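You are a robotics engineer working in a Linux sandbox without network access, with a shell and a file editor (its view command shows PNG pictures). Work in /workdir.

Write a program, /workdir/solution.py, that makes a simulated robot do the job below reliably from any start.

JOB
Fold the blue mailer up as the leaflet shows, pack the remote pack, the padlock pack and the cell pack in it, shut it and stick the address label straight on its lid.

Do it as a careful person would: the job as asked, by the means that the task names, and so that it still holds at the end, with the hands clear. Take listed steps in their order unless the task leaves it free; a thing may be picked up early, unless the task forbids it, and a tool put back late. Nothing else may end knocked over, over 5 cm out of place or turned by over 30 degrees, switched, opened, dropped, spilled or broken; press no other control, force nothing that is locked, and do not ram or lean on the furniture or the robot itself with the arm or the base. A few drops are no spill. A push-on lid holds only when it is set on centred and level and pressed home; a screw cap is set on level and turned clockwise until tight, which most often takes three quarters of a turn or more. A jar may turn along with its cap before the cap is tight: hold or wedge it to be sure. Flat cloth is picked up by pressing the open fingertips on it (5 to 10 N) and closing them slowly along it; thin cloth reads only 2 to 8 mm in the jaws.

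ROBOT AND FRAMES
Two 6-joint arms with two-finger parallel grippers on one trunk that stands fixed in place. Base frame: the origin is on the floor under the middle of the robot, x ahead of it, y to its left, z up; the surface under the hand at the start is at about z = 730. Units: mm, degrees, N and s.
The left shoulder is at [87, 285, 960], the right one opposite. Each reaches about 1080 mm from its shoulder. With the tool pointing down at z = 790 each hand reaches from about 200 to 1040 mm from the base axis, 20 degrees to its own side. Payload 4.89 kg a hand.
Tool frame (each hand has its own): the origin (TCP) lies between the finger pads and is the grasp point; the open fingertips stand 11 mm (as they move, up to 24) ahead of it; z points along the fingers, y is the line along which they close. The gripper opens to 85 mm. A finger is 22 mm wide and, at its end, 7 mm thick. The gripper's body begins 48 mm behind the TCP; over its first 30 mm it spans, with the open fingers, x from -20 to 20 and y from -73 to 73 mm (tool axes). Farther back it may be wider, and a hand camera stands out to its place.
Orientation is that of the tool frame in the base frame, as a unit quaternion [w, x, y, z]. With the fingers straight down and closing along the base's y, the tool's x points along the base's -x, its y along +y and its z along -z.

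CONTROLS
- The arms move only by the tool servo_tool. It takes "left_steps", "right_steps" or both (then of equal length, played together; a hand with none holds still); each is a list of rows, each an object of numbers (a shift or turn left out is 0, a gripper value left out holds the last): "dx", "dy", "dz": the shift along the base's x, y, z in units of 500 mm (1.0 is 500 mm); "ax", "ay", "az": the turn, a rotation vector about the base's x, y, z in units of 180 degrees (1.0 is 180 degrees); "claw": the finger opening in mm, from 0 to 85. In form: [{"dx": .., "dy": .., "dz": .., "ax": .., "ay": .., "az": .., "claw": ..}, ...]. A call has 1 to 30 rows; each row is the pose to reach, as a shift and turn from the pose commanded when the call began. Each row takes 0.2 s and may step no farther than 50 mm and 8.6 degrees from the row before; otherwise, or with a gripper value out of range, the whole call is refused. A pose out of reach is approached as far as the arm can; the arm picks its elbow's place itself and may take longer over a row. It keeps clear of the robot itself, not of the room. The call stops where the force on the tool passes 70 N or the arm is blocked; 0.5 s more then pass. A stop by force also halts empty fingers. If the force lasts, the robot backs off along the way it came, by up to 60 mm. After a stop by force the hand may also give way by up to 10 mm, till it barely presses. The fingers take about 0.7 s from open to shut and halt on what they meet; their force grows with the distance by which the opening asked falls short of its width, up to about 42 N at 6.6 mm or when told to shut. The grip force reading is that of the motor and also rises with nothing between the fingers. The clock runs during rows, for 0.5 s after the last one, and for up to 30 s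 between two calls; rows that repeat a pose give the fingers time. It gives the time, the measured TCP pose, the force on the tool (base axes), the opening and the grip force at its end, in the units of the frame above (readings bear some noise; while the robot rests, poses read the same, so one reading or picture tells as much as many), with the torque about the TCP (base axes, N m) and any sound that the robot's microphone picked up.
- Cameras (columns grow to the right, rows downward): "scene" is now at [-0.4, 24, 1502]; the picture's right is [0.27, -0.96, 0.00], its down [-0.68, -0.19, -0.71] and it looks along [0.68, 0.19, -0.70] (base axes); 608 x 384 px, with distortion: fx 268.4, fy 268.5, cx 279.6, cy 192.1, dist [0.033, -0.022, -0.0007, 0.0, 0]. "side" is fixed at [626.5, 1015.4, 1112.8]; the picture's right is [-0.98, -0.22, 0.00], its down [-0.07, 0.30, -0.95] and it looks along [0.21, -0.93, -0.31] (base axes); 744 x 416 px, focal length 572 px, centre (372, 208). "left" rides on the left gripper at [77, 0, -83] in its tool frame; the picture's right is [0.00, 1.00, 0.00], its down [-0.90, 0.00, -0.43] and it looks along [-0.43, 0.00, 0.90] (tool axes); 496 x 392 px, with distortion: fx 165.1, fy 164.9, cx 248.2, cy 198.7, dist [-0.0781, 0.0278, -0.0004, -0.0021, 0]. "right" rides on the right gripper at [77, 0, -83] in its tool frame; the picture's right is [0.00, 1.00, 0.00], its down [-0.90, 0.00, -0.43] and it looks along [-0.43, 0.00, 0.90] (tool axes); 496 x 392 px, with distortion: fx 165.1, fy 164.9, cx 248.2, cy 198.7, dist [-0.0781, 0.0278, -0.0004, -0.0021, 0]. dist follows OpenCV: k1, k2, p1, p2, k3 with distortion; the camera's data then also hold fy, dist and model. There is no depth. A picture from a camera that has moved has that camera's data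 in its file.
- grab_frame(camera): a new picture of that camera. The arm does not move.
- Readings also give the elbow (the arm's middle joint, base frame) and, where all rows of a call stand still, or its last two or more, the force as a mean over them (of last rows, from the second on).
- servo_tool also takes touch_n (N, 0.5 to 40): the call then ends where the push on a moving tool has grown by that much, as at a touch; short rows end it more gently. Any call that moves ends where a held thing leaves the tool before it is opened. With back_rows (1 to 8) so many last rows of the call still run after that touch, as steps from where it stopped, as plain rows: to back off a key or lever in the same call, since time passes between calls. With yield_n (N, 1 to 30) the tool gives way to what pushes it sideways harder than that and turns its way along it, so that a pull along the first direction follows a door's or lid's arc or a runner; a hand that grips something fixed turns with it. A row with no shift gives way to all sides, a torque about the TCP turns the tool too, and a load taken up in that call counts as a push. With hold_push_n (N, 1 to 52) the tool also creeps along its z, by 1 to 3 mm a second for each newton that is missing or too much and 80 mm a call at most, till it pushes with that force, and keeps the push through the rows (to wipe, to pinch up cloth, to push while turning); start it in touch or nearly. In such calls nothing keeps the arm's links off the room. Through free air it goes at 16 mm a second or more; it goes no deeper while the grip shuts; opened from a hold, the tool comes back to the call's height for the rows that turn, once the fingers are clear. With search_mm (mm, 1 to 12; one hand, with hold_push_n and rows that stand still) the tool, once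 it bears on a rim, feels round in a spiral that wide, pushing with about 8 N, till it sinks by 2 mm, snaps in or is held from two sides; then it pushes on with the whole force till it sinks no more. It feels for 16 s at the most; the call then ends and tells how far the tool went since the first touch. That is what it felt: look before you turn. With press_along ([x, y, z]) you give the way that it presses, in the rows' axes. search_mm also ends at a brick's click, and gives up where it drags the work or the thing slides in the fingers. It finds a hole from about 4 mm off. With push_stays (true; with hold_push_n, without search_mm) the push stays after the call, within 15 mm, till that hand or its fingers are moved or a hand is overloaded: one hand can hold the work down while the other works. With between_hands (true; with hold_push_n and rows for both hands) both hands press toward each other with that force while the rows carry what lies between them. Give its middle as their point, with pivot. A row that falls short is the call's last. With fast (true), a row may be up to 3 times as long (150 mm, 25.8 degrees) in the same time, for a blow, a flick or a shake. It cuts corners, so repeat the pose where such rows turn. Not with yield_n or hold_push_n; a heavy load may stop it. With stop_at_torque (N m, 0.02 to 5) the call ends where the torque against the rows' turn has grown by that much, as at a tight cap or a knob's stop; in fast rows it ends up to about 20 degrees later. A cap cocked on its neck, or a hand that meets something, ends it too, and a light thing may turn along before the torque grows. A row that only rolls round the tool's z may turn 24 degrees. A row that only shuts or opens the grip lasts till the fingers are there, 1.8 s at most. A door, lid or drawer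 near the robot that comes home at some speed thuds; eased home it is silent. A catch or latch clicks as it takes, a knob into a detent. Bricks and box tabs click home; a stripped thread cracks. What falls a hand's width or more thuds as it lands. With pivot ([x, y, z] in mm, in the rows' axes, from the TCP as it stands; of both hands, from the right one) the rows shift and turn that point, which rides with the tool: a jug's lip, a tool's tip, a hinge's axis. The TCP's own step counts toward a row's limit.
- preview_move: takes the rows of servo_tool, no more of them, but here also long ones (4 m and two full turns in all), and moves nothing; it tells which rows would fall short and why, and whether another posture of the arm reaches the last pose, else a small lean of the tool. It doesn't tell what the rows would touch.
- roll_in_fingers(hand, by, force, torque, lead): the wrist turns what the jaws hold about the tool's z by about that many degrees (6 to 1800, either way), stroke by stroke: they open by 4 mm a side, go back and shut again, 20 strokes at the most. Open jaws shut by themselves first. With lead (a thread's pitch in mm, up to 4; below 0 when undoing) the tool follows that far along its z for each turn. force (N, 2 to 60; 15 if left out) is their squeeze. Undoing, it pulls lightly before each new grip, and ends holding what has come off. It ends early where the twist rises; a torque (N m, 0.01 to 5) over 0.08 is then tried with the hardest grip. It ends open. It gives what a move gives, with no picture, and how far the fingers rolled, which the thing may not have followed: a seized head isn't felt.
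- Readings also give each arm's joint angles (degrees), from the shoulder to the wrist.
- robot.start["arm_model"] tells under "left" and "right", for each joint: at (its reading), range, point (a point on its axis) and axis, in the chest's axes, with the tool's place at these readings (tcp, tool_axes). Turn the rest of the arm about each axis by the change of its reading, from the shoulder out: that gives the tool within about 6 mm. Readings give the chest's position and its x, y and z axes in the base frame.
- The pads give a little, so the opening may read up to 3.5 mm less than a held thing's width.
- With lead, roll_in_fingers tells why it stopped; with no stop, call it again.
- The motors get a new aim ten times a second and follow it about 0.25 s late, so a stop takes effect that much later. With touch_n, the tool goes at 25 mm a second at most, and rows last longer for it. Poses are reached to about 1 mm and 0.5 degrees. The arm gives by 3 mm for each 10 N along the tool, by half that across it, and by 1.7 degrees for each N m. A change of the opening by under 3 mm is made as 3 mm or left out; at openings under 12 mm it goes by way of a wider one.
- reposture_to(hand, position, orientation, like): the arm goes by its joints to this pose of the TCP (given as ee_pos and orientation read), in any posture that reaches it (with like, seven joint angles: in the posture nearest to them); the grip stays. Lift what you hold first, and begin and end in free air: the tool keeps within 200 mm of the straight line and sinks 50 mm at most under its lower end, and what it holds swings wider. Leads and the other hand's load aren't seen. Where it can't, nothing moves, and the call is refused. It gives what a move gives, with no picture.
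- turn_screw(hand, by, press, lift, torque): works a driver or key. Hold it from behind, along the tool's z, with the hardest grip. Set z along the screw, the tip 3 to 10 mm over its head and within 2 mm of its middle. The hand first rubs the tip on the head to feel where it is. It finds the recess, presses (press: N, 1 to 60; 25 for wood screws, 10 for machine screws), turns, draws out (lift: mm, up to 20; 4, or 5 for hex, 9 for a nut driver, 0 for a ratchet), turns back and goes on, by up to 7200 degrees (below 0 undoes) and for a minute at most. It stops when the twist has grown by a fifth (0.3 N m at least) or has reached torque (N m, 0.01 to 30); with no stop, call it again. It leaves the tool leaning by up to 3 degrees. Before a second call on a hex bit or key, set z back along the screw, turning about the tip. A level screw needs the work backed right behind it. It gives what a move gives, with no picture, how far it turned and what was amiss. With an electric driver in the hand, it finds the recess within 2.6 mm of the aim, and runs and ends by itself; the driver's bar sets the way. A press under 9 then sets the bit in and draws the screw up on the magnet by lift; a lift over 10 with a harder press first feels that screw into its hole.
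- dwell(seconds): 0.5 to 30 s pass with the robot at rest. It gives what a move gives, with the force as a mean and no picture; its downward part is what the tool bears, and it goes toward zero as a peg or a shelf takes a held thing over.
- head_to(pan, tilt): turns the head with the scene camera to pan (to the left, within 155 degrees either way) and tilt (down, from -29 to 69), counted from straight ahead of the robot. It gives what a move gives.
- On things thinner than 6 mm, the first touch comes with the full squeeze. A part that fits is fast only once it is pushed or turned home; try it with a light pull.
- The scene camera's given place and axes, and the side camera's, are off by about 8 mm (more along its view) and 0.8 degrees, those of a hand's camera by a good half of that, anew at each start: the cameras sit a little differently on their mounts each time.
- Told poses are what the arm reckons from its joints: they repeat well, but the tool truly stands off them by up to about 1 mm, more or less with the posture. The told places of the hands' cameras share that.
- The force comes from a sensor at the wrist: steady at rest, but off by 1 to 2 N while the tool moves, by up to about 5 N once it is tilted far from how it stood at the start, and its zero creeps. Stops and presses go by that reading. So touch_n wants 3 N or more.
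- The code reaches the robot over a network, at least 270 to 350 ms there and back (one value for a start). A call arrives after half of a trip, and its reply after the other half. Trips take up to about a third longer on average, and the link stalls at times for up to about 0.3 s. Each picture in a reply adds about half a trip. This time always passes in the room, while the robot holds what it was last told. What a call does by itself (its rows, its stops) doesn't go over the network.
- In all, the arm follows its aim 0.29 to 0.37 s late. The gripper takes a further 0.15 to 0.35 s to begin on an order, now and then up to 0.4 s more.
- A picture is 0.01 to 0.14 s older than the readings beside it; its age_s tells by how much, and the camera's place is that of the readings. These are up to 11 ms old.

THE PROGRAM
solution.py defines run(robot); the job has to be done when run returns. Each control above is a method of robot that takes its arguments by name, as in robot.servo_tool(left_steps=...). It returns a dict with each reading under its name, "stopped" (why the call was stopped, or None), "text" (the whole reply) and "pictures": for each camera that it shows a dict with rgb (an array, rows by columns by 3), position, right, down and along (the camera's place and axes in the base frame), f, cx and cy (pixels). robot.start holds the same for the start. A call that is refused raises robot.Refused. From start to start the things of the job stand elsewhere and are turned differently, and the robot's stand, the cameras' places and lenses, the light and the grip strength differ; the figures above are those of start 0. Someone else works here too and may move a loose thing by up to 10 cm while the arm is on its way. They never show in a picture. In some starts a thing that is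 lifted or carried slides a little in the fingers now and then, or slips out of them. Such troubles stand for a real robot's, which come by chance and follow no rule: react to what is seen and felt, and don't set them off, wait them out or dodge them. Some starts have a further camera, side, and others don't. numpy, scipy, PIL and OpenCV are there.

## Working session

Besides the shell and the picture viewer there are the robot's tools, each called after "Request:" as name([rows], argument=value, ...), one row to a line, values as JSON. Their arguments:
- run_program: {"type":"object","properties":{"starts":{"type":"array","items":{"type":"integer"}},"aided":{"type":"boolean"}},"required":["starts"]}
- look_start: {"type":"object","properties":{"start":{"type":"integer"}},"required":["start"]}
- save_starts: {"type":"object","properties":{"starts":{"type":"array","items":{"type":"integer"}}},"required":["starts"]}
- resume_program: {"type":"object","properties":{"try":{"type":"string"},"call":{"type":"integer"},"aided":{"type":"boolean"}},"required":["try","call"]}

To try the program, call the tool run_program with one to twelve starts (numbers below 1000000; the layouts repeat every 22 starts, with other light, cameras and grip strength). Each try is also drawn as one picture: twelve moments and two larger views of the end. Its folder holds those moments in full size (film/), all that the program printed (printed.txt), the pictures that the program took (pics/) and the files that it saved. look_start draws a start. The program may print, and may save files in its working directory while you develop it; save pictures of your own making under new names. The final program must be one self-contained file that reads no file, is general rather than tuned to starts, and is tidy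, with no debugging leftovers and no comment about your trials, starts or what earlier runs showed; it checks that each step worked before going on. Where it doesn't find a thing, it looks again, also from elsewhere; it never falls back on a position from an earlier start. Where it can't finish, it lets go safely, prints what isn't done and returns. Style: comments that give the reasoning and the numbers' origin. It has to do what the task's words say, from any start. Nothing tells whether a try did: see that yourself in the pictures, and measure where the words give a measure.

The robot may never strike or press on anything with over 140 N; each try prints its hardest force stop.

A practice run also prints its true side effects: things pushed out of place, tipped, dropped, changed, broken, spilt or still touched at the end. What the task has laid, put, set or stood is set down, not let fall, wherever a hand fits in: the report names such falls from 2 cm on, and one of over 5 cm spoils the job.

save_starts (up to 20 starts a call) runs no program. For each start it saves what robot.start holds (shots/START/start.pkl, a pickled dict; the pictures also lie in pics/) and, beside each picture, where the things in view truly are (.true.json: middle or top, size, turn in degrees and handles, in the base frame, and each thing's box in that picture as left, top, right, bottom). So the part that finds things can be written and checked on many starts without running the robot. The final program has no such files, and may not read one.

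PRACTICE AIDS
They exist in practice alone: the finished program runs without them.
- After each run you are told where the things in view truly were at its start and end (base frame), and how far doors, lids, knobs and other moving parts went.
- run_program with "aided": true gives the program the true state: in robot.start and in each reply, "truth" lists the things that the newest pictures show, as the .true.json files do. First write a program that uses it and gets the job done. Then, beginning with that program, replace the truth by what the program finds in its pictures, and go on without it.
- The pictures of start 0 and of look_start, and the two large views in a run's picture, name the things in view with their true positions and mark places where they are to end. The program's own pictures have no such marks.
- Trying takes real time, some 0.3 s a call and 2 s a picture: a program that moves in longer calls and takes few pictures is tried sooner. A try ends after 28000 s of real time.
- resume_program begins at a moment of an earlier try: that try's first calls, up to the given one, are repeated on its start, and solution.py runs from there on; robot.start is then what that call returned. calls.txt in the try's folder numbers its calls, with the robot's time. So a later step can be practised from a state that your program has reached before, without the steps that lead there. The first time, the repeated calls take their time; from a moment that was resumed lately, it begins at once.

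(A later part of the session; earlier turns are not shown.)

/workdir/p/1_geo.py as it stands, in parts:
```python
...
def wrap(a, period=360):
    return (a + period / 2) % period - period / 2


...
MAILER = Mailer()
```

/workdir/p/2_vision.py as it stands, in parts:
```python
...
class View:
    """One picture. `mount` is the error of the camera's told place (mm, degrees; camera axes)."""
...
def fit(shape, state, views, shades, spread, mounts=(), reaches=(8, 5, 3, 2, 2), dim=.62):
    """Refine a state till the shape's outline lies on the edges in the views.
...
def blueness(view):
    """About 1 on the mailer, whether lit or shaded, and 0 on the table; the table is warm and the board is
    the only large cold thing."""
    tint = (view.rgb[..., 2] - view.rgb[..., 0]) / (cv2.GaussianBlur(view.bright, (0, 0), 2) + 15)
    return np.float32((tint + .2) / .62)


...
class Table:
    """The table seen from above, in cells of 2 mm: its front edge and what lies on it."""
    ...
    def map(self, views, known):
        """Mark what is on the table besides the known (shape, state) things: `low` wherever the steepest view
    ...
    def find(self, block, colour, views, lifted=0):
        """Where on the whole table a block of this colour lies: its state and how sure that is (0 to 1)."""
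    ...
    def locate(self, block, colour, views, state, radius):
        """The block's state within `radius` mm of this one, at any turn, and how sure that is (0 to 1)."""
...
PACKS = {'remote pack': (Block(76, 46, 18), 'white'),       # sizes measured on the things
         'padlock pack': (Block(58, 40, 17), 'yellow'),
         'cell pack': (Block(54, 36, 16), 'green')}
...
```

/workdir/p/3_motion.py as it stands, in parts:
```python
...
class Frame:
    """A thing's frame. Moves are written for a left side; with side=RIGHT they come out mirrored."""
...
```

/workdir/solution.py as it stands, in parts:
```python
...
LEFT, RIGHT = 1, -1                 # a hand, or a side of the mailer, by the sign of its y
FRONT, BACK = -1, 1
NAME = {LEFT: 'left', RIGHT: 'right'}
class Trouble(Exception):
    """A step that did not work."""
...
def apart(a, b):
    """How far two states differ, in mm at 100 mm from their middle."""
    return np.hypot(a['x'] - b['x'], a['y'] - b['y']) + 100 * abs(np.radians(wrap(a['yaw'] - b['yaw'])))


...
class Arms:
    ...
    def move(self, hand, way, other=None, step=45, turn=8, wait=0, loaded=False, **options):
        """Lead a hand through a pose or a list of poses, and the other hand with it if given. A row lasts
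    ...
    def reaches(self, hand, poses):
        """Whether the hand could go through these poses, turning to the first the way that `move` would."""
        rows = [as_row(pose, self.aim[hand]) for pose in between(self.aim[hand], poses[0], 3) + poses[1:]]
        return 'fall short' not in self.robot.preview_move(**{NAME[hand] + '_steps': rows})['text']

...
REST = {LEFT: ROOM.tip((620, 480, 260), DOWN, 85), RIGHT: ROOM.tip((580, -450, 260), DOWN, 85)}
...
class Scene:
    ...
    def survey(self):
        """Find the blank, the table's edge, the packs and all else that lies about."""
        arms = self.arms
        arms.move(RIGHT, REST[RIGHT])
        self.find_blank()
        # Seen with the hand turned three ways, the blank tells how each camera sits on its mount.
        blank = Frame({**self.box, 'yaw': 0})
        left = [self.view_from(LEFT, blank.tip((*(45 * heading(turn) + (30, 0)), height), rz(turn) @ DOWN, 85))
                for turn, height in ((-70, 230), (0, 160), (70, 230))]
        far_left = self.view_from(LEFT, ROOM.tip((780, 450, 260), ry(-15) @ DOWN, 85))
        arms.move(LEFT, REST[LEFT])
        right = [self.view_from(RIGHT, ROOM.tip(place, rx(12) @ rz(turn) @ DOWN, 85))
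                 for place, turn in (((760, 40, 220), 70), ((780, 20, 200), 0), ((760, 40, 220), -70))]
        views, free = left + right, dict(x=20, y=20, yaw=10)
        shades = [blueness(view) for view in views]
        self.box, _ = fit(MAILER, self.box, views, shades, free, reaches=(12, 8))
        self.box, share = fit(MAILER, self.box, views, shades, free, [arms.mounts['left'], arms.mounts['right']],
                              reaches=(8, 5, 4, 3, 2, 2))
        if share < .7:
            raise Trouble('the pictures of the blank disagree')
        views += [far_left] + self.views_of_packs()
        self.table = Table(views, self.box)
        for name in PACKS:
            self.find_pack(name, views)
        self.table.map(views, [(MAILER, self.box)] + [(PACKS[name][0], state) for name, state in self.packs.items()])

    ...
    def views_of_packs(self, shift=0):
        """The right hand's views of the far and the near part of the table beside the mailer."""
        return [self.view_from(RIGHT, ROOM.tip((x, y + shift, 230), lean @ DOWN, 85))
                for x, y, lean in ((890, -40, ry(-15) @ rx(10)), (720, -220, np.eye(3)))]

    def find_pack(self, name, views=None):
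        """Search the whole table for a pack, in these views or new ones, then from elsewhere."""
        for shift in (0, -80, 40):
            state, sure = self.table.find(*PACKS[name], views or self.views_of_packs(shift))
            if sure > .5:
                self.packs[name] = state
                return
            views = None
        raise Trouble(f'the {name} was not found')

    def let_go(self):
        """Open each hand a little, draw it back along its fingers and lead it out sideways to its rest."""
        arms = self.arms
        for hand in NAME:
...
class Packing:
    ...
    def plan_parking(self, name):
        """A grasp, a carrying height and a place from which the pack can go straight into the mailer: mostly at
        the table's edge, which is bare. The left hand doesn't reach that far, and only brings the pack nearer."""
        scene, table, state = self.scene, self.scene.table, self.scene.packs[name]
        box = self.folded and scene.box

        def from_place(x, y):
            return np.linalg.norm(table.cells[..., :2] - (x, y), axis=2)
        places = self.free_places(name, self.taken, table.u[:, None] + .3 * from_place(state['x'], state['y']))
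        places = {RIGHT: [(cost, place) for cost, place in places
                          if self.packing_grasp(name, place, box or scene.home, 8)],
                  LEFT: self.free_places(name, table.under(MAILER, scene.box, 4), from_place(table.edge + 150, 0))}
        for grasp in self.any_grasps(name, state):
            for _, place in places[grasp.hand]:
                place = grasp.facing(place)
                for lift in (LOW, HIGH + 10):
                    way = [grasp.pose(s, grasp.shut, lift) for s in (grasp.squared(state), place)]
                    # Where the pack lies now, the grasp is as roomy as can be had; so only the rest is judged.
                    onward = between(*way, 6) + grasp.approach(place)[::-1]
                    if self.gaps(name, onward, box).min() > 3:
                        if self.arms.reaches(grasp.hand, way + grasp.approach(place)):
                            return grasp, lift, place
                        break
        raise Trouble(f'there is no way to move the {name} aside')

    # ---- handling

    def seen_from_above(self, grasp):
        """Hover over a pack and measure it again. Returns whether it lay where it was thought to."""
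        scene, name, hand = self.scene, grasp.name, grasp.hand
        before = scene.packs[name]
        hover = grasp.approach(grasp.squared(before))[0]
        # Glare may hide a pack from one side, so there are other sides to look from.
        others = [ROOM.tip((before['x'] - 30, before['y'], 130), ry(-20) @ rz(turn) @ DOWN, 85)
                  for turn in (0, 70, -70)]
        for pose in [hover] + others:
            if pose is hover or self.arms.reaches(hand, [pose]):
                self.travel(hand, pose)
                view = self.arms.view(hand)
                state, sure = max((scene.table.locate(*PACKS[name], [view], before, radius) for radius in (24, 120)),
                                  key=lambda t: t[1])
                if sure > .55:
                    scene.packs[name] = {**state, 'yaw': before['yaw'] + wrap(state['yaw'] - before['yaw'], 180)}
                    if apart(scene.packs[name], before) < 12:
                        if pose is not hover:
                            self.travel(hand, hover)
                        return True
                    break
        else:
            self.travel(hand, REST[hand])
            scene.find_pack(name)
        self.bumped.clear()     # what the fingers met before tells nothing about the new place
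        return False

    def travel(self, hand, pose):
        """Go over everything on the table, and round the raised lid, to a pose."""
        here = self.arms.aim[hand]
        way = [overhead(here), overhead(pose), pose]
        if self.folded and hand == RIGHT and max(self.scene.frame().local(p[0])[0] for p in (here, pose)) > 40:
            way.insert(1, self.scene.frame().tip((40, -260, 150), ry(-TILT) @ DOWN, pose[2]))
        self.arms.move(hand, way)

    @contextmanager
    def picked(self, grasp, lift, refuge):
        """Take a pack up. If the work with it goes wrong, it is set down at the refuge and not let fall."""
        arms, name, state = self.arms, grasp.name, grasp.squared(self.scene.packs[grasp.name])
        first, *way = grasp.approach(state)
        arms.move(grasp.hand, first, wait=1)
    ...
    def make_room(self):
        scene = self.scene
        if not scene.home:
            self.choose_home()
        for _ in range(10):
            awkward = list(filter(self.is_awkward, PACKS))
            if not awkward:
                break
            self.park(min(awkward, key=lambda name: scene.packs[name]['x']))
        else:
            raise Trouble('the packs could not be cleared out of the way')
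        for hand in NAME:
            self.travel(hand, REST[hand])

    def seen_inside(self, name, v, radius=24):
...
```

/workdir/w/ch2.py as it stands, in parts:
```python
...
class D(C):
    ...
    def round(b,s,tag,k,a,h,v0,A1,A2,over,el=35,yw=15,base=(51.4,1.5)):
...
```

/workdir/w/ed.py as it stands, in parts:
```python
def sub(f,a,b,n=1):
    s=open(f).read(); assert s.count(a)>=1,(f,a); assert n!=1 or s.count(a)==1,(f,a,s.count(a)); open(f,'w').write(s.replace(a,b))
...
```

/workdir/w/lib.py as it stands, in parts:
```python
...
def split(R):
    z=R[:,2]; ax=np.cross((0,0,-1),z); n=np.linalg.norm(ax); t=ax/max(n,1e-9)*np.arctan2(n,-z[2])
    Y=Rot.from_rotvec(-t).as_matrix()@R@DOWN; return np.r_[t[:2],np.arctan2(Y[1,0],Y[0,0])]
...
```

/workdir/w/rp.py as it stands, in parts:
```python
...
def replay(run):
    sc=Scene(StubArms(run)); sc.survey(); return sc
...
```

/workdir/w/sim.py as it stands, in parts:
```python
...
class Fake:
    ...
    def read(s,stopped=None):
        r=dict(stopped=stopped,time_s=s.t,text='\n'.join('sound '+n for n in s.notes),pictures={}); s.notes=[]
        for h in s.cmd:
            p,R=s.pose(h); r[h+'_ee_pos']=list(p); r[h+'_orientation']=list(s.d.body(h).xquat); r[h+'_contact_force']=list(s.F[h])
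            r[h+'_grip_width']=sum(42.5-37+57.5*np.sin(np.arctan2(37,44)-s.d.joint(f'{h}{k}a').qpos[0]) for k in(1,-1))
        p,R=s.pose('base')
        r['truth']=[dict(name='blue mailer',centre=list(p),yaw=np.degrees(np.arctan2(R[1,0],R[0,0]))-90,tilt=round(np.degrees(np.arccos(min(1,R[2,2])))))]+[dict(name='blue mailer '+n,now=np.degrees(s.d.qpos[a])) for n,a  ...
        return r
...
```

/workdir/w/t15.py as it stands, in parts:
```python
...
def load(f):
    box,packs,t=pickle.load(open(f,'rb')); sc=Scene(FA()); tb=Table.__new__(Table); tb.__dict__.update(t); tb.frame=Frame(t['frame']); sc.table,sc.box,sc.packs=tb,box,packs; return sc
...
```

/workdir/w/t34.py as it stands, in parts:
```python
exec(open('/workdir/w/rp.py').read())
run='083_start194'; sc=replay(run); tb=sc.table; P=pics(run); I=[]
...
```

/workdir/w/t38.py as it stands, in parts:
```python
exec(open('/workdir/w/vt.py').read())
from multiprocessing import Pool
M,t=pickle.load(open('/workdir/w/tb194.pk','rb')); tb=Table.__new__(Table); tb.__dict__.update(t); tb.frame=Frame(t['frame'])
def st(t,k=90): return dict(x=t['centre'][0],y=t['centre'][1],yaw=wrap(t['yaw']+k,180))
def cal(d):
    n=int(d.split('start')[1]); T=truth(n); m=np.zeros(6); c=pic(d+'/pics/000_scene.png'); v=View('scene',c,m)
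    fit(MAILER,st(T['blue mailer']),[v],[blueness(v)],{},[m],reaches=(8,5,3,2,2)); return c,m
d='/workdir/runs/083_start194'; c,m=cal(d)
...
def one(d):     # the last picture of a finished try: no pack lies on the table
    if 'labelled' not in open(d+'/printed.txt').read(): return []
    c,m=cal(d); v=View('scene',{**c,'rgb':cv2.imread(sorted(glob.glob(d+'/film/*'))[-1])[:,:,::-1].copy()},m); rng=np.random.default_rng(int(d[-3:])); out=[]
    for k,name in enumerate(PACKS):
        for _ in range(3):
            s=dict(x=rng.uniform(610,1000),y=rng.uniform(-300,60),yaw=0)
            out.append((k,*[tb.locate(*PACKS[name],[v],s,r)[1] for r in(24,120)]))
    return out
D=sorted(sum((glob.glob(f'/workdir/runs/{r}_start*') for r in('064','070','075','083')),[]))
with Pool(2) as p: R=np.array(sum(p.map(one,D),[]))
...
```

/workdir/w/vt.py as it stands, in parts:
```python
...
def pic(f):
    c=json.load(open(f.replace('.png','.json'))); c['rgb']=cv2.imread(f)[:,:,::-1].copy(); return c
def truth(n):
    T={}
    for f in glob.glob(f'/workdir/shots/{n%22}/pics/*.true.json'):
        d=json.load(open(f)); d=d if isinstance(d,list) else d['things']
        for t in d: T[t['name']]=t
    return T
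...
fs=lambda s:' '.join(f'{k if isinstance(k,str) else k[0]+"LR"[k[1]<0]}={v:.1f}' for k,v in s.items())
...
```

```bash
cd /workdir; d=runs/083_start194; cat $d/printed.txt; ls $d/film; python3 - <<'E'
import cv2,glob,json
d='/workdir/runs/083_start194'
for f in sorted(glob.glob(d+'/film/*'))[-2:]+[d+'/pics/000_scene.png']:
    print(f,cv2.imread(f).shape)
print(json.load(open(d+'/pics/000_scene.json')))
a=cv2.imread(d+'/pics/000_scene.png'); b=cv2.imread(sorted(glob.glob(d+'/film/*'))[-1])
import numpy as np
h=max(a.shape[0],b.shape[0])
f=lambda i: cv2.copyMakeBorder(i,0,h-i.shape[0],0,0,0)
cv2.imwrite('/workdir/w/m.png',cv2.resize(np.hstack([f(a),f(b)]),None,fx=1.3,fy=1.3))
E
```

```text
Could not pack the padlock pack: the padlock pack was not found.
Could not pack the padlock pack: the padlock pack was not found.
Could not pack the padlock pack: the padlock pack was not found.
Could not pack the padlock pack: the padlock pack was not found.
Could not pack the padlock pack: there is no way to move the padlock pack aside.
Could not pack the padlock pack: there is no way to move the padlock pack aside.
Could not pack the padlock pack: there is no way to move the padlock pack aside.
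Could not pack the padlock pack: there is no way to move the padlock pack aside.
Not done: pack the padlock pack; pack the cell pack; fold the tuck and the wings; shut the lid; lay the label on the lid; press the label down
00_0s.png
01_40s.png
02_74s.png
03_111s.png
04_163s.png
05_237s.png
06_334s.png
07_466s.png
08_642s.png
09_754s.png
10_888s.png
11_1006s.png
/workdir/runs/083_start194/film/10_888s.png (400, 640, 3)
/workdir/runs/083_start194/film/11_1006s.png (400, 640, 3)
/workdir/runs/083_start194/pics/000_scene.png (384, 608, 3)
{'position': [2.8, 16.0, 1504.1], 'right': [0.1767, -0.9843, 0.0], 'down': [-0.6766, -0.1215, -0.7263], 'along': [0.7148, 0.1284, -0.6874], 'f': 296.5, 'cx': 279.6, 'cy': 192.1, 'fy': 296.5, 'dist': [0.033, -0.022, -0.0007, 0.0, 0], 'model': 'radial', 'age_s': 0.044}
```

View /workdir/w/m.png

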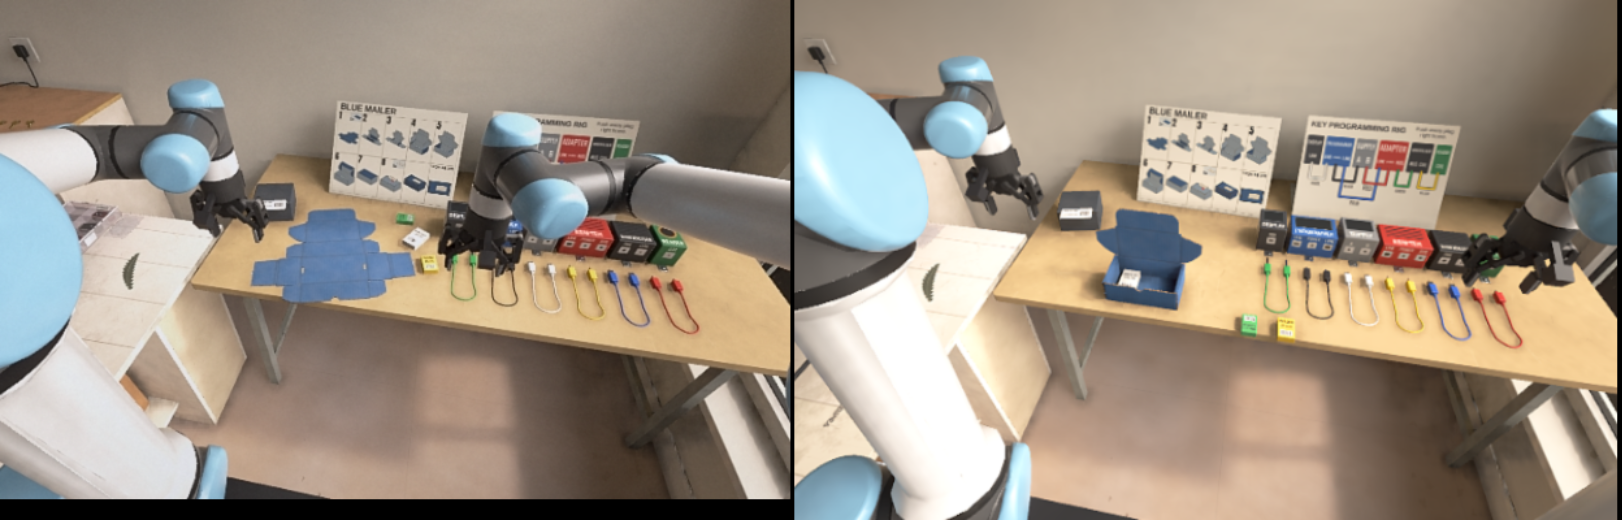

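```bash
cd /workdir; cat > w/t39.py <<'E'
exec(open('/workdir/w/vt.py').read())
from multiprocessing import Pool
M,t=pickle.load(open('/workdir/w/tb194.pk','rb')); tb=Table.__new__(Table); tb.__dict__.update(t); tb.frame=Frame(t['frame'])
def st(t,k=90): return dict(x=t['centre'][0],y=t['centre'][1],yaw=wrap(t['yaw']+k,180))
def film(c,f,m): return View('scene',{**c,'cx':319.5,'cy':199.5,'dist':[0]*5,'rgb':cv2.imread(f)[:,:,::-1].copy()},m)
def cal(d):
    n=int(d.split('start')[1]); T=truth(n); m=np.zeros(6); c=pic(d+'/pics/000_scene.png'); v=film(c,sorted(glob.glob(d+'/film/*'))[0],m)
    _,sh=fit(MAILER,st(T['blue mailer']),[v],[blueness(v)],{},[m],reaches=(8,5,3,2,2)); return c,m,sh
d='/workdir/runs/083_start194'; c,m,sh=cal(d); print(m,sh)
for f in sorted(glob.glob(d+'/film/*'))[-3:]:
    v=film(c,f,m)
    g,sure=tb.locate(*PACKS['padlock pack'],[v],dict(x=617,y=-140,yaw=0),24); print(f[-11:],fs(g),round(sure,2))
    for name in PACKS:
        g,sure=tb.find(*PACKS[name],[v]); print('   find',name,fs(g),round(sure,2))
def one(d):
    out=[]
    n=int(d.split('start')[1]); T=truth(n); m=np.zeros(6); v=View('scene',pic(d+'/pics/000_scene.png'),m)
    fit(MAILER,st(T['blue mailer']),[v],[blueness(v)],{},[m],reaches=(8,5,3,2,2))
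    for k,name in enumerate(PACKS):
        if name in T:
            s=st(T[name],0); g,sure=tb.find(*PACKS[name],[v]); out.append((0,k,sure,np.hypot(g['x']-s['x'],g['y']-s['y']),g['x'],g['y'],n))
    if 'labelled' in open(d+'/printed.txt').read():
        c,m,_=cal(d); v=film(c,sorted(glob.glob(d+'/film/*'))[-1],m)
        for k,name in enumerate(PACKS):
            g,sure=tb.find(*PACKS[name],[v]); out.append((1,k,sure,999,g['x'],g['y'],n))
    return out
D=sorted(sum((glob.glob(f'/workdir/runs/{r}_start*') for r in('064','070','075','083')),[]))
with Pool(2) as p: R=np.array(sum(p.map(one,D),[]))
for k,name in enumerate(PACKS):
    A=R[(R[:,1]==k)&(R[:,0]==0)]; ok=A[:,3]<12
    print(name,len(A),'right',ok.sum(),'sure of right',np.percentile(A[ok,2],[0,10,25,50]),'wrong',A[~ok][:,2:].round(2).tolist())
    A=R[(R[:,1]==k)&(R[:,0]==1)]; print('   absent',len(A),'sure',np.sort(A[:,2])[::-1][:8],A[np.argsort(-A[:,2])[:4],4:].round().tolist())
E
time python3 w/t39.py
```

```text
[-0.03 -0.66  0.55  0.16 -0.    0.04] 0.09230769230769231
09_754s.png x=641.0 y=-164.0 yaw=-80.0 z=0.0 0.0
   find remote pack x=1090.3 y=420.0 z=0.0 yaw=49.7 0.52
   find padlock pack x=593.4 y=-73.4 z=0.0 yaw=1.5 0.96
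   find cell pack x=584.0 y=14.6 z=0.0 yaw=0.6 0.72
10_888s.png x=593.0 y=-149.0 yaw=0.0 z=0.0 0.0
   find remote pack x=953.5 y=620.7 z=0.0 yaw=89.2 0.64
   find padlock pack x=593.0 y=-73.5 z=0.0 yaw=1.6 1.0
   find cell pack x=584.8 y=15.4 z=0.0 yaw=8.0 0.75
1_1006s.png x=638.0 y=-155.0 yaw=-80.0 z=0.0 0.0
   find remote pack x=938.5 y=625.3 z=0.0 yaw=-77.9 0.75
   find padlock pack x=593.6 y=-73.6 z=0.0 yaw=3.4 0.96
   find cell pack x=594.6 y=14.8 z=0.0 yaw=1.0 0.84
remote pack 48 right 46 sure of right [0.72 0.76 0.88 0.96] wrong [[0.72, 13.82, 940.82, 103.43, 197.0], [0.65, 393.33, 832.92, -326.45, 198.0]]
   absent 43 sure [0.83 0.82 0.81 0.81 0.8  0.79 0.78 0.75] [[739.0, 336.0, 147.0], [726.0, 310.0, 197.0], [707.0, 343.0, 198.0], [738.0, 323.0, 140.0]]
padlock pack 48 right 45 sure of right [0.58 0.67 0.78 0.85] wrong [[0.71, 12.19, 1020.61, 82.76, 153.0], [0.48, 482.8, 732.58, -428.66, 155.0], [0.72, 14.62, 769.87, -13.22, 161.0]]
   absent 43 sure [0.62 0.52 0.52 0.48 0.47 0.47 0.47 0.46] [[1063.0, -77.0, 161.0], [687.0, -385.0, 139.0], [674.0, -381.0, 159.0], [703.0, -367.0, 155.0]]
cell pack 48 right 46 sure of right [0.43 0.65 0.72 0.82] wrong [[0.33, 158.53, 808.66, -146.78, 195.0], [0.05, 231.02, 878.24, -145.76, 199.0]]
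   absent 43 sure [0.47 0.41 0.41 0.38 0.35 0.31 0.24 0.21] [[788.0, -36.0, 162.0], [772.0, -56.0, 154.0], [833.0, -25.0, 158.0], [805.0, -130.0, 151.0]]
real	0m49.994s
user	1m23.706s
sys	0m11.236s
```

```bash
cd /workdir; cmp solution.py w/final_v7.py && echo same; sed -i "s/^def film(c,f,m):.*/def film(c,f,m): return View('scene',{**c,'rgb':cv2.resize(cv2.imread(f),(608,384),interpolation=cv2.INTER_AREA)[:,:,::-1].copy()},m)/" w/t39.py; time python3 w/t39.py
```

```text
same
[-0.71 -0.42 -1.37  0.13 -0.23  0.06] 0.924812030075188
09_754s.png x=614.1 y=-133.4 yaw=-1.8 z=0.0 0.95
   find remote pack x=964.5 y=490.5 z=0.0 yaw=-88.9 0.61
   find padlock pack x=614.2 y=-133.3 z=0.0 yaw=-1.8 0.95
   find cell pack x=606.5 y=-49.2 z=0.0 yaw=-7.2 0.67
10_888s.png x=614.1 y=-133.3 yaw=-1.8 z=0.0 1.0
   find remote pack x=699.3 y=263.6 z=0.0 yaw=-8.2 0.65
   find padlock pack x=614.2 y=-133.3 z=0.0 yaw=-1.8 1.0
   find cell pack x=606.4 y=-49.0 z=0.0 yaw=-1.0 0.61
1_1006s.png x=614.6 y=-133.4 yaw=-0.4 z=0.0 1.0
   find remote pack x=952.7 y=506.1 z=0.0 yaw=-76.6 0.88
   find padlock pack x=614.7 y=-133.2 z=0.0 yaw=-0.2 1.0
   find cell pack x=616.0 y=-49.6 z=0.0 yaw=1.0 0.79
remote pack 48 right 46 sure of right [0.72 0.76 0.88 0.96] wrong [[0.72, 13.82, 940.82, 103.43, 197.0], [0.65, 393.33, 832.92, -326.45, 198.0]]
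   absent 43 sure [0.86 0.84 0.84 0.83 0.82 0.82 0.82 0.82] [[738.0, 225.0, 162.0], [730.0, 240.0, 160.0], [737.0, 223.0, 198.0], [734.0, 239.0, 203.0]]
padlock pack 48 right 45 sure of right [0.58 0.67 0.78 0.85] wrong [[0.71, 12.19, 1020.61, 82.76, 153.0], [0.48, 482.8, 732.58, -428.66, 155.0], [0.72, 14.62, 769.87, -13.22, 161.0]]
   absent 43 sure [0.61 0.6  0.57 0.55 0.55 0.55 0.52 0.52] [[816.0, -473.0, 145.0], [815.0, -424.0, 161.0], [691.0, -427.0, 138.0], [868.0, -422.0, 144.0]]
cell pack 48 right 46 sure of right [0.43 0.65 0.72 0.82] wrong [[0.33, 158.53, 808.66, -146.78, 195.0], [0.05, 231.02, 878.24, -145.76, 199.0]]
   absent 43 sure [0.4  0.3  0.26 0.25 0.24 0.24 0.24 0.2 ] [[853.0, -81.0, 155.0], [818.0, -171.0, 151.0], [860.0, -82.0, 196.0], [785.0, -148.0, 142.0]]
real	0m34.444s
user	0m58.722s
sys	0m6.526s
```

```bash
cd /workdir; for n in 193 195 196 197 202 203; do echo "== $n"; cat runs/083_start$n/printed.txt; done; for r in 075 070; do for d in runs/${r}_start*; do grep -H "Could not" $d/printed.txt; done; done; head -5 runs/083_start196/calls.txt | cut -c1-220; grep -n -i "reach" runs/083_start196/calls.txt runs/083_start202/calls.txt | cut -c1-260 | head
```

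```text
== 193
Could not clear the work place: something slipped out of the right hand.
The label lies 1 mm from the middle of the lid, turned by 0 degrees.
The mailer is folded, packed, shut and labelled.
== 195
Could not pack the cell pack: the cell pack is not in the right hand.
The label lies 3 mm from the middle of the lid, turned by -0 degrees.
The mailer is folded, packed, shut and labelled.
== 196
Could not clear the work place: a pose was out of reach.
The label lies 2 mm from the middle of the lid, turned by 0 degrees.
The mailer is folded, packed, shut and labelled.
== 197
Could not clear the work place: the cell pack is not in the right hand.
The label lies 1 mm from the middle of the lid, turned by 0 degrees.
The mailer is folded, packed, shut and labelled.
== 202
Could not clear the work place: a pose was out of reach.
The label lies 2 mm from the middle of the lid, turned by -1 degrees.
The mailer is folded, packed, shut and labelled.
== 203
Could not clear the work place: something slipped out of the right hand.
The label lies 3 mm from the middle of the lid, turned by -2 degrees.
The mailer is folded, packed, shut and labelled.
runs/075_start158/printed.txt:Could not clear the work place: something slipped out of the right hand.
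runs/075_start163/printed.txt:Could not clear the work place: the fingers came down on something beside the remote pack.
runs/075_start167/printed.txt:Could not clear the work place: the fingers came down on something beside the remote pack.
runs/070_start149/printed.txt:Could not clear the work place: the padlock pack is not in the right hand.
runs/070_start156/printed.txt:Could not shut the lid: the lid panel stands at 45 degrees.
runs/070_start156/printed.txt:Could not shut the lid: a wing has caught on its wall.
runs/070_start156/printed.txt:Could not shut the lid: a wing has caught on its wall.
runs/070_start156/printed.txt:Could not shut the lid: a wing has caught on its wall.
runs/070_start156/printed.txt:Could not shut the lid: a wing has caught on its wall.
runs/070_start156/printed.txt:Could not shut the lid: a wing has caught on its wall.
runs/070_start156/printed.txt:Could not shut the lid: a wing has caught on its wall.
runs/070_start156/printed.txt:Could not shut the lid: a wing has caught on its wall.
runs/070_start172/printed.txt:Could not shut the lid: the lid panel stands at 73 degrees.
runs/070_start172/printed.txt:Could not shut the lid: the lid panel stands at 78 degrees.
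runs/070_start172/printed.txt:Could not shut the lid: the mailer stands too near the edge.
runs/070_start172/printed.txt:Could not shut the lid: the mailer stands too near the edge.
runs/070_start172/printed.txt:Could not shut the lid: the mailer stands too near the edge.
runs/070_start172/printed.txt:Could not shut the lid: the mailer stands too near the edge.
runs/070_start172/printed.txt:Could not shut the lid: the mailer stands too near the edge.
runs/070_start172/printed.txt:Could not shut the lid: the mailer stands too near the edge.
1 2.0 s servo_tool
2 5.3 s servo_tool
3 5.6 s grab_frame
4 8.5 s servo_tool
5 8.8 s grab_frame
```

```bash
cd /workdir; cat w/build; cat w/ed.py
```

```text
#!/bin/bash
# w/build -> final ; w/build dev "CHEAT=1;UPTO=99;RESUME=None" -> with logging
cd /workdir; cat p/[0-9]*.py > solution.py
if [ "$1" = dev ]; then cat w/dev.py >> solution.py; echo "CHEAT=0;UPTO=99;RESUME=None" >> solution.py; echo "$2" >> solution.py; fi
python -m pyflakes solution.py 2>/dev/null | head; python -c "import ast;ast.parse(open('solution.py').read())"
def sub(f,a,b,n=1):
    s=open(f).read(); assert s.count(a)>=1,(f,a); assert n!=1 or s.count(a)==1,(f,a,s.count(a)); open(f,'w').write(s.replace(a,b))
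G,V,M,S,F,P,L,R=('p/'+n+'.py' for n in '1_geo 2_vision 3_motion 4_scene 5_fold 6_pack 7_label 8_run'.split())
```

```bash
cd /workdir; cat w/rp.py; ls w/sv | wc -l; grep -n "view(None)\|LEFT, RIGHT =\|^NAME" p/*.py; sed -n 1,30p p/1_geo.py; nproc
```

```text
exec(open('/workdir/w/vt.py').read())
class StubRobot:
    def __init__(s,run): s.start={'pictures':{c:pic(f'/workdir/runs/{run}/pics/000_{c}.png') for c in('scene','left','right')}}
class StubArms:
    def __init__(s,run):
        s.robot=StubRobot(run); s.P=sorted(pics(run).items()); s.mounts={k:np.zeros(6) for k in('left','right','scene')}; s.views=[]
    def move(s,*a,**k): pass
    def view(s,hand):
        n,f=s.P.pop(0); assert NAME[hand] in f,(n,f); s.views.append(View(NAME[hand],pic(f),s.mounts[NAME[hand]])); return s.views[-1]
def replay(run):
    sc=Scene(StubArms(run)); sc.survey(); return sc
def mapim(sc,k=2):
    tb=sc.table; im=np.zeros(tb.low.shape+(3,),np.uint8); im[tb.low]=(90,90,90); im[tb.tall]=(200,200,200); im[tb.under(MAILER,sc.box)]=(255,100,0)
    for n,s in sc.packs.items(): im[tb.under(PACKS[n][0],s)]=(0,200,255)
    return cv2.resize(im,None,fx=k,fy=k,interpolation=cv2.INTER_NEAREST)[::-1,::-1].copy()
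def save_state(sc,f,extra=({}, {}, {})):
    d={a:b for a,b in sc.__dict__.items() if a!='arms'}; t=sc.table; d['table']={**t.__dict__,'frame':dict(x=t.frame.p[0],y=t.frame.p[1],yaw=t.yaw)}
    pickle.dump(([d,*extra,{LEFT:REST[LEFT],RIGHT:REST[RIGHT]},sc.arms.mounts],0,{}, {}),open(f,'wb'))
120
p/1_geo.py:23:LEFT, RIGHT = 1, -1                 # a hand, or a side of the mailer, by the sign of its y
p/1_geo.py:25:NAME = {LEFT: 'left', RIGHT: 'right'}
"""Fold the blue mailer, put the three packs in it, shut it and stick the address label on its lid.

Seeing: the outlines of the mailer (a tree of hinged panels), the packs and the label are fitted to the colour edges
in the hand cameras' pictures. Moving: every pose is written in the frame of the thing that it works on. Each step
begins with a look and ends with a check by eye, ear or the jaws' opening; a step that fails is begun again.

Units are mm, degrees, N and s. Sizes were measured on the things, and the angles to which the creases are bent come
from how this board springs back.
"""
import re
from contextlib import contextmanager, suppress
from itertools import product

import cv2
import numpy as np
from scipy.spatial.transform import Rotation

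# ---------------------------------------------------------------- geometry

TABLE = 730.0                       # height of the table top, from the task
DOWN = np.diag([-1.0, 1.0, -1.0])   # fingers down, closing along y, camera on the robot's side
MIRROR = np.diag([1.0, -1.0, 1.0])
LEFT, RIGHT = 1, -1                 # a hand, or a side of the mailer, by the sign of its y
FRONT, BACK = -1, 1
NAME = {LEFT: 'left', RIGHT: 'right'}


class Trouble(Exception):
    """A step that did not work."""

2
```

```bash
cd /workdir; cat > w/t40.py <<'E'
exec(open('/workdir/w/rp.py').read())
from multiprocessing import Pool
cv2.setNumThreads(1)
def one(run):
    log=[]; f0=Table.find
    def find(s,block,colour,views,lifted=0):
        r=f0(s,block,colour,views,lifted); log.append((colour,round(r[1],2),round(r[0]['x']),round(r[0]['y']))); return r
    Table.find=find
    try: replay(run)
    except Exception as e: log.append(('err',repr(e)[:60],0,0))
    Table.find=f0
    return run,log
D=[d.split('/')[-1] for d in sorted(sum((glob.glob(f'/workdir/runs/{r}_start*') for r in('064','070','075','083')),[]))]
with Pool(2) as p: R=p.map(one,D)
for c in('white','yellow','green'): print(c,sorted(l[1] for r,L in R for l in L if l[0]==c))
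for r,L in R:
    if len(L)!=3 or r.endswith('194'): print(r,L)
E
time python3 w/t40.py
```

```text
white [np.float64(0.77), np.float64(0.78), np.float64(0.79), np.float64(0.83), np.float64(0.86), np.float64(0.86), np.float64(0.86), np.float64(0.88), np.float64(0.88), np.float64(0.88), np.float64(0.89), np.float64(0.89), np.float64(0.9), np.float64(0.9), np.float64(0.91), np.float64(0.92), np.float64(0.94), np.float64(0.94), np.float64(0.94), np.float64(0.94), np.float64(0.95), np.float64(0.95), np.float64(0.95), np.float64(0.96), np.float64(0.97), np.float64(0.97), np.float64(0.98), np.float64(0.98), np.float64(0.98), np.float64(0.99), np.float64(0.99), np.float64(0.99), np.float64(1.0), np.float64(1.0), np.float64(1.0), np.float64(1.0), np.float64(1.0), np.float64(1.0), np.float64(1.0), np.float64(1.0), np.float64(1.0), np.float64(1.0), np.float64(1.0), np.float64(1.0), np.float64(1.0), np.float64(1.0), np.float64(1.0), np.float64(1.0)]
yellow [np.float64(0.31), np.float64(0.59), np.float64(0.71), np.float64(0.76), np.float64(0.76), np.float64(0.76), np.float64(0.77), np.float64(0.8), np.float64(0.8), np.float64(0.81), np.float64(0.83), np.float64(0.86), np.float64(0.87), np.float64(0.87), np.float64(0.87), np.float64(0.89), np.float64(0.9), np.float64(0.91), np.float64(0.91), np.float64(0.92), np.float64(0.92), np.float64(0.92), np.float64(0.92), np.float64(0.92), np.float64(0.93), np.float64(0.93), np.float64(0.93), np.float64(0.94), np.float64(0.94), np.float64(0.94), np.float64(0.95), np.float64(0.96), np.float64(0.96), np.float64(0.96), np.float64(0.96), np.float64(0.96), np.float64(0.97), np.float64(0.97), np.float64(0.97), np.float64(0.97), np.float64(0.97), np.float64(0.98), np.float64(0.99), np.float64(0.99), np.float64(1.0), np.float64(1.0), np.float64(1.0),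 np.float64(1.0), np.float64(1.0)]
green [np.float64(0.68), np.float64(0.76), np.float64(0.8), np.float64(0.8), np.float64(0.82), np.float64(0.82), np.float64(0.83), np.float64(0.83), np.float64(0.83), np.float64(0.85), np.float64(0.85), np.float64(0.86), np.float64(0.86), np.float64(0.86), np.float64(0.86), np.float64(0.87), np.float64(0.87), np.float64(0.88), np.float64(0.9), np.float64(0.9), np.float64(0.91), np.float64(0.91), np.float64(0.91), np.float64(0.93), np.float64(0.93), np.float64(0.94), np.float64(0.94), np.float64(0.94), np.float64(0.95), np.float64(0.95), np.float64(0.96), np.float64(0.96), np.float64(0.96), np.float64(0.96), np.float64(0.97), np.float64(0.97), np.float64(0.97), np.float64(0.98), np.float64(0.98), np.float64(0.98), np.float64(0.98), np.float64(0.98), np.float64(0.98), np.float64(0.98), np.float64(0.99), np.float64(0.99), np.float64(0.99), np.float64(0.99)]
083_start194 [('white', np.float64(0.78), 879, 21), ('yellow', np.float64(0.31), 853, -175), ('yellow', np.float64(0.71), 778, -24), ('green', np.float64(0.83), 970, 63)]
real	0m57.040s
user	1m49.424s
sys	0m2.905s
```

```bash
cd /workdir; cp -r p w/p_v7; python3 - <<'E'
exec(open('w/ed.py').read())
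sub(G,"FRONT, BACK = -1, 1\n","FRONT, BACK = -1, 1\nHEAD = 0                            # in place of a hand, for the head's camera\n")
sub(S,"""        self.table = Table(views, self.box)
""","""        head = arms.view(HEAD)      # now that the blank's place is known, it tells how this camera sits, too
        fit(MAILER, self.box, [head], [blueness(head)], {}, [head.mount])
        self.table = Table(views, self.box)
""")
sub(S,"""            state, sure = self.table.find(*PACKS[name], views or self.views_of_packs(shift))
            if sure > .5:
""","""            state, sure = self.table.find(*PACKS[name], views or self.views_of_packs(shift))
            if sure < .7:
                # Glare that hides it from the hand may spare the head. On the mailer's other side, the head would
                # take the label for the white pack.
                self.arms.move(RIGHT, REST[RIGHT])
                other, surer = self.table.find(*PACKS[name], [self.arms.view(HEAD)])
                if surer > .7 and other['y'] < self.box['y'] - 100:
                    state, sure = other, surer
            if sure > .5:
""")
sub(P,"""        # Glare may hide a pack from one side, so there are other sides to look from.
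""","""        # Glare may hide a pack from one side, so there are other sides to look from, and last the head's.
""")
sub(P,"""        for pose in [hover] + others:
            if pose is hover or self.arms.reaches(hand, [pose]):
                self.travel(hand, pose)
                view = self.arms.view(hand)
""","""        for pose, eye in [(pose, hand) for pose in [hover] + others] + [(REST[hand], HEAD)]:
            if pose is hover or eye == HEAD or self.arms.reaches(hand, [pose]):
                self.travel(hand, pose)
                view = self.arms.view(eye)
""")
sub(P,"""                    scene.packs[name] = {**state, 'yaw': before['yaw'] + wrap(state['yaw'] - before['yaw'], 180)}
                    if apart""","""                    state['yaw'] = before['yaw'] + wrap(state['yaw'] - before['yaw'], 180)
                    # From its distance the head errs by up to 12 mm and 6 degrees; within that, the old place is truer.
                    scene.packs[name] = before if eye == HEAD and apart(state, before) < 22 else state
                    if apart""")
sub(P,"""        else:
            self.travel(hand, REST[hand])
            scene.find_pack(name)
""","""        else:
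            scene.find_pack(name)
""")
sub(P,"""                        break
        raise Trouble(f'there is no way to move the {name} aside')
""","""                        break
        self.rest()
        scene.find_pack(name)       # for the next try: it may have been moved since, or mistaken
        raise Trouble(f'there is no way to move the {name} aside')
""")
sub(P,"""        self.arms.move(hand, way)

    @contextmanager""","""        self.arms.move(hand, way)

    def rest(self):
        for hand in NAME:
            self.travel(hand, REST[hand])

    @contextmanager""")
sub(P,"""            raise Trouble('the packs could not be cleared out of the way')
        for hand in NAME:
            self.travel(hand, REST[hand])
""","""            raise Trouble('the packs could not be cleared out of the way')
        self.rest()
""")
E
w/build; awk 'length>120{print FILENAME": "FNR": "length}' solution.py; diff w/final_v7.py solution.py
```

```text
24a25
> HEAD = 0                            # in place of a hand, for the head's camera
753a755,756
>         head = arms.view(HEAD)      # now that the blank's place is known, it tells how this camera sits, too
>         fit(MAILER, self.box, [head], [blueness(head)], {}, [head.mount])
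781a785,791
>             if sure < .7:
>                 # Glare that hides it from the hand may spare the head. On the mailer's other side, the head would
>                 # take the label for the white pack.
>                 self.arms.move(RIGHT, REST[RIGHT])
>                 other, surer = self.table.find(*PACKS[name], [self.arms.view(HEAD)])
>                 if surer > .7 and other['y'] < self.box['y'] - 100:
>                     state, sure = other, surer
1563a1574,1575
>         self.rest()
>         scene.find_pack(name)       # for the next try: it may have been moved since, or mistaken
1573c1585
<         # Glare may hide a pack from one side, so there are other sides to look from.
---
>         # Glare may hide a pack from one side, so there are other sides to look from, and last the head's.
1576,1577c1588,1589
<         for pose in [hover] + others:
<             if pose is hover or self.arms.reaches(hand, [pose]):
---
>         for pose, eye in [(pose, hand) for pose in [hover] + others] + [(REST[hand], HEAD)]:
>             if pose is hover or eye == HEAD or self.arms.reaches(hand, [pose]):
1579c1591
<                 view = self.arms.view(hand)
---
>                 view = self.arms.view(eye)
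1583c1595,1597
<                     scene.packs[name] = {**state, 'yaw': before['yaw'] + wrap(state['yaw'] - before['yaw'], 180)}
---
>                     state['yaw'] = before['yaw'] + wrap(state['yaw'] - before['yaw'], 180)
>                     # From its distance the head errs by up to 12 mm and 6 degrees; within that, the old place is truer.
>                     scene.packs[name] = before if eye == HEAD and apart(state, before) < 22 else state
1590d1603
<             self.travel(hand, REST[hand])
1602a1616,1619
>     def rest(self):
>         for hand in NAME:
>             self.travel(hand, REST[hand])
> 
1683,1684c1700
<         for hand in NAME:
<             self.travel(hand, REST[hand])
---
>         self.rest()
```

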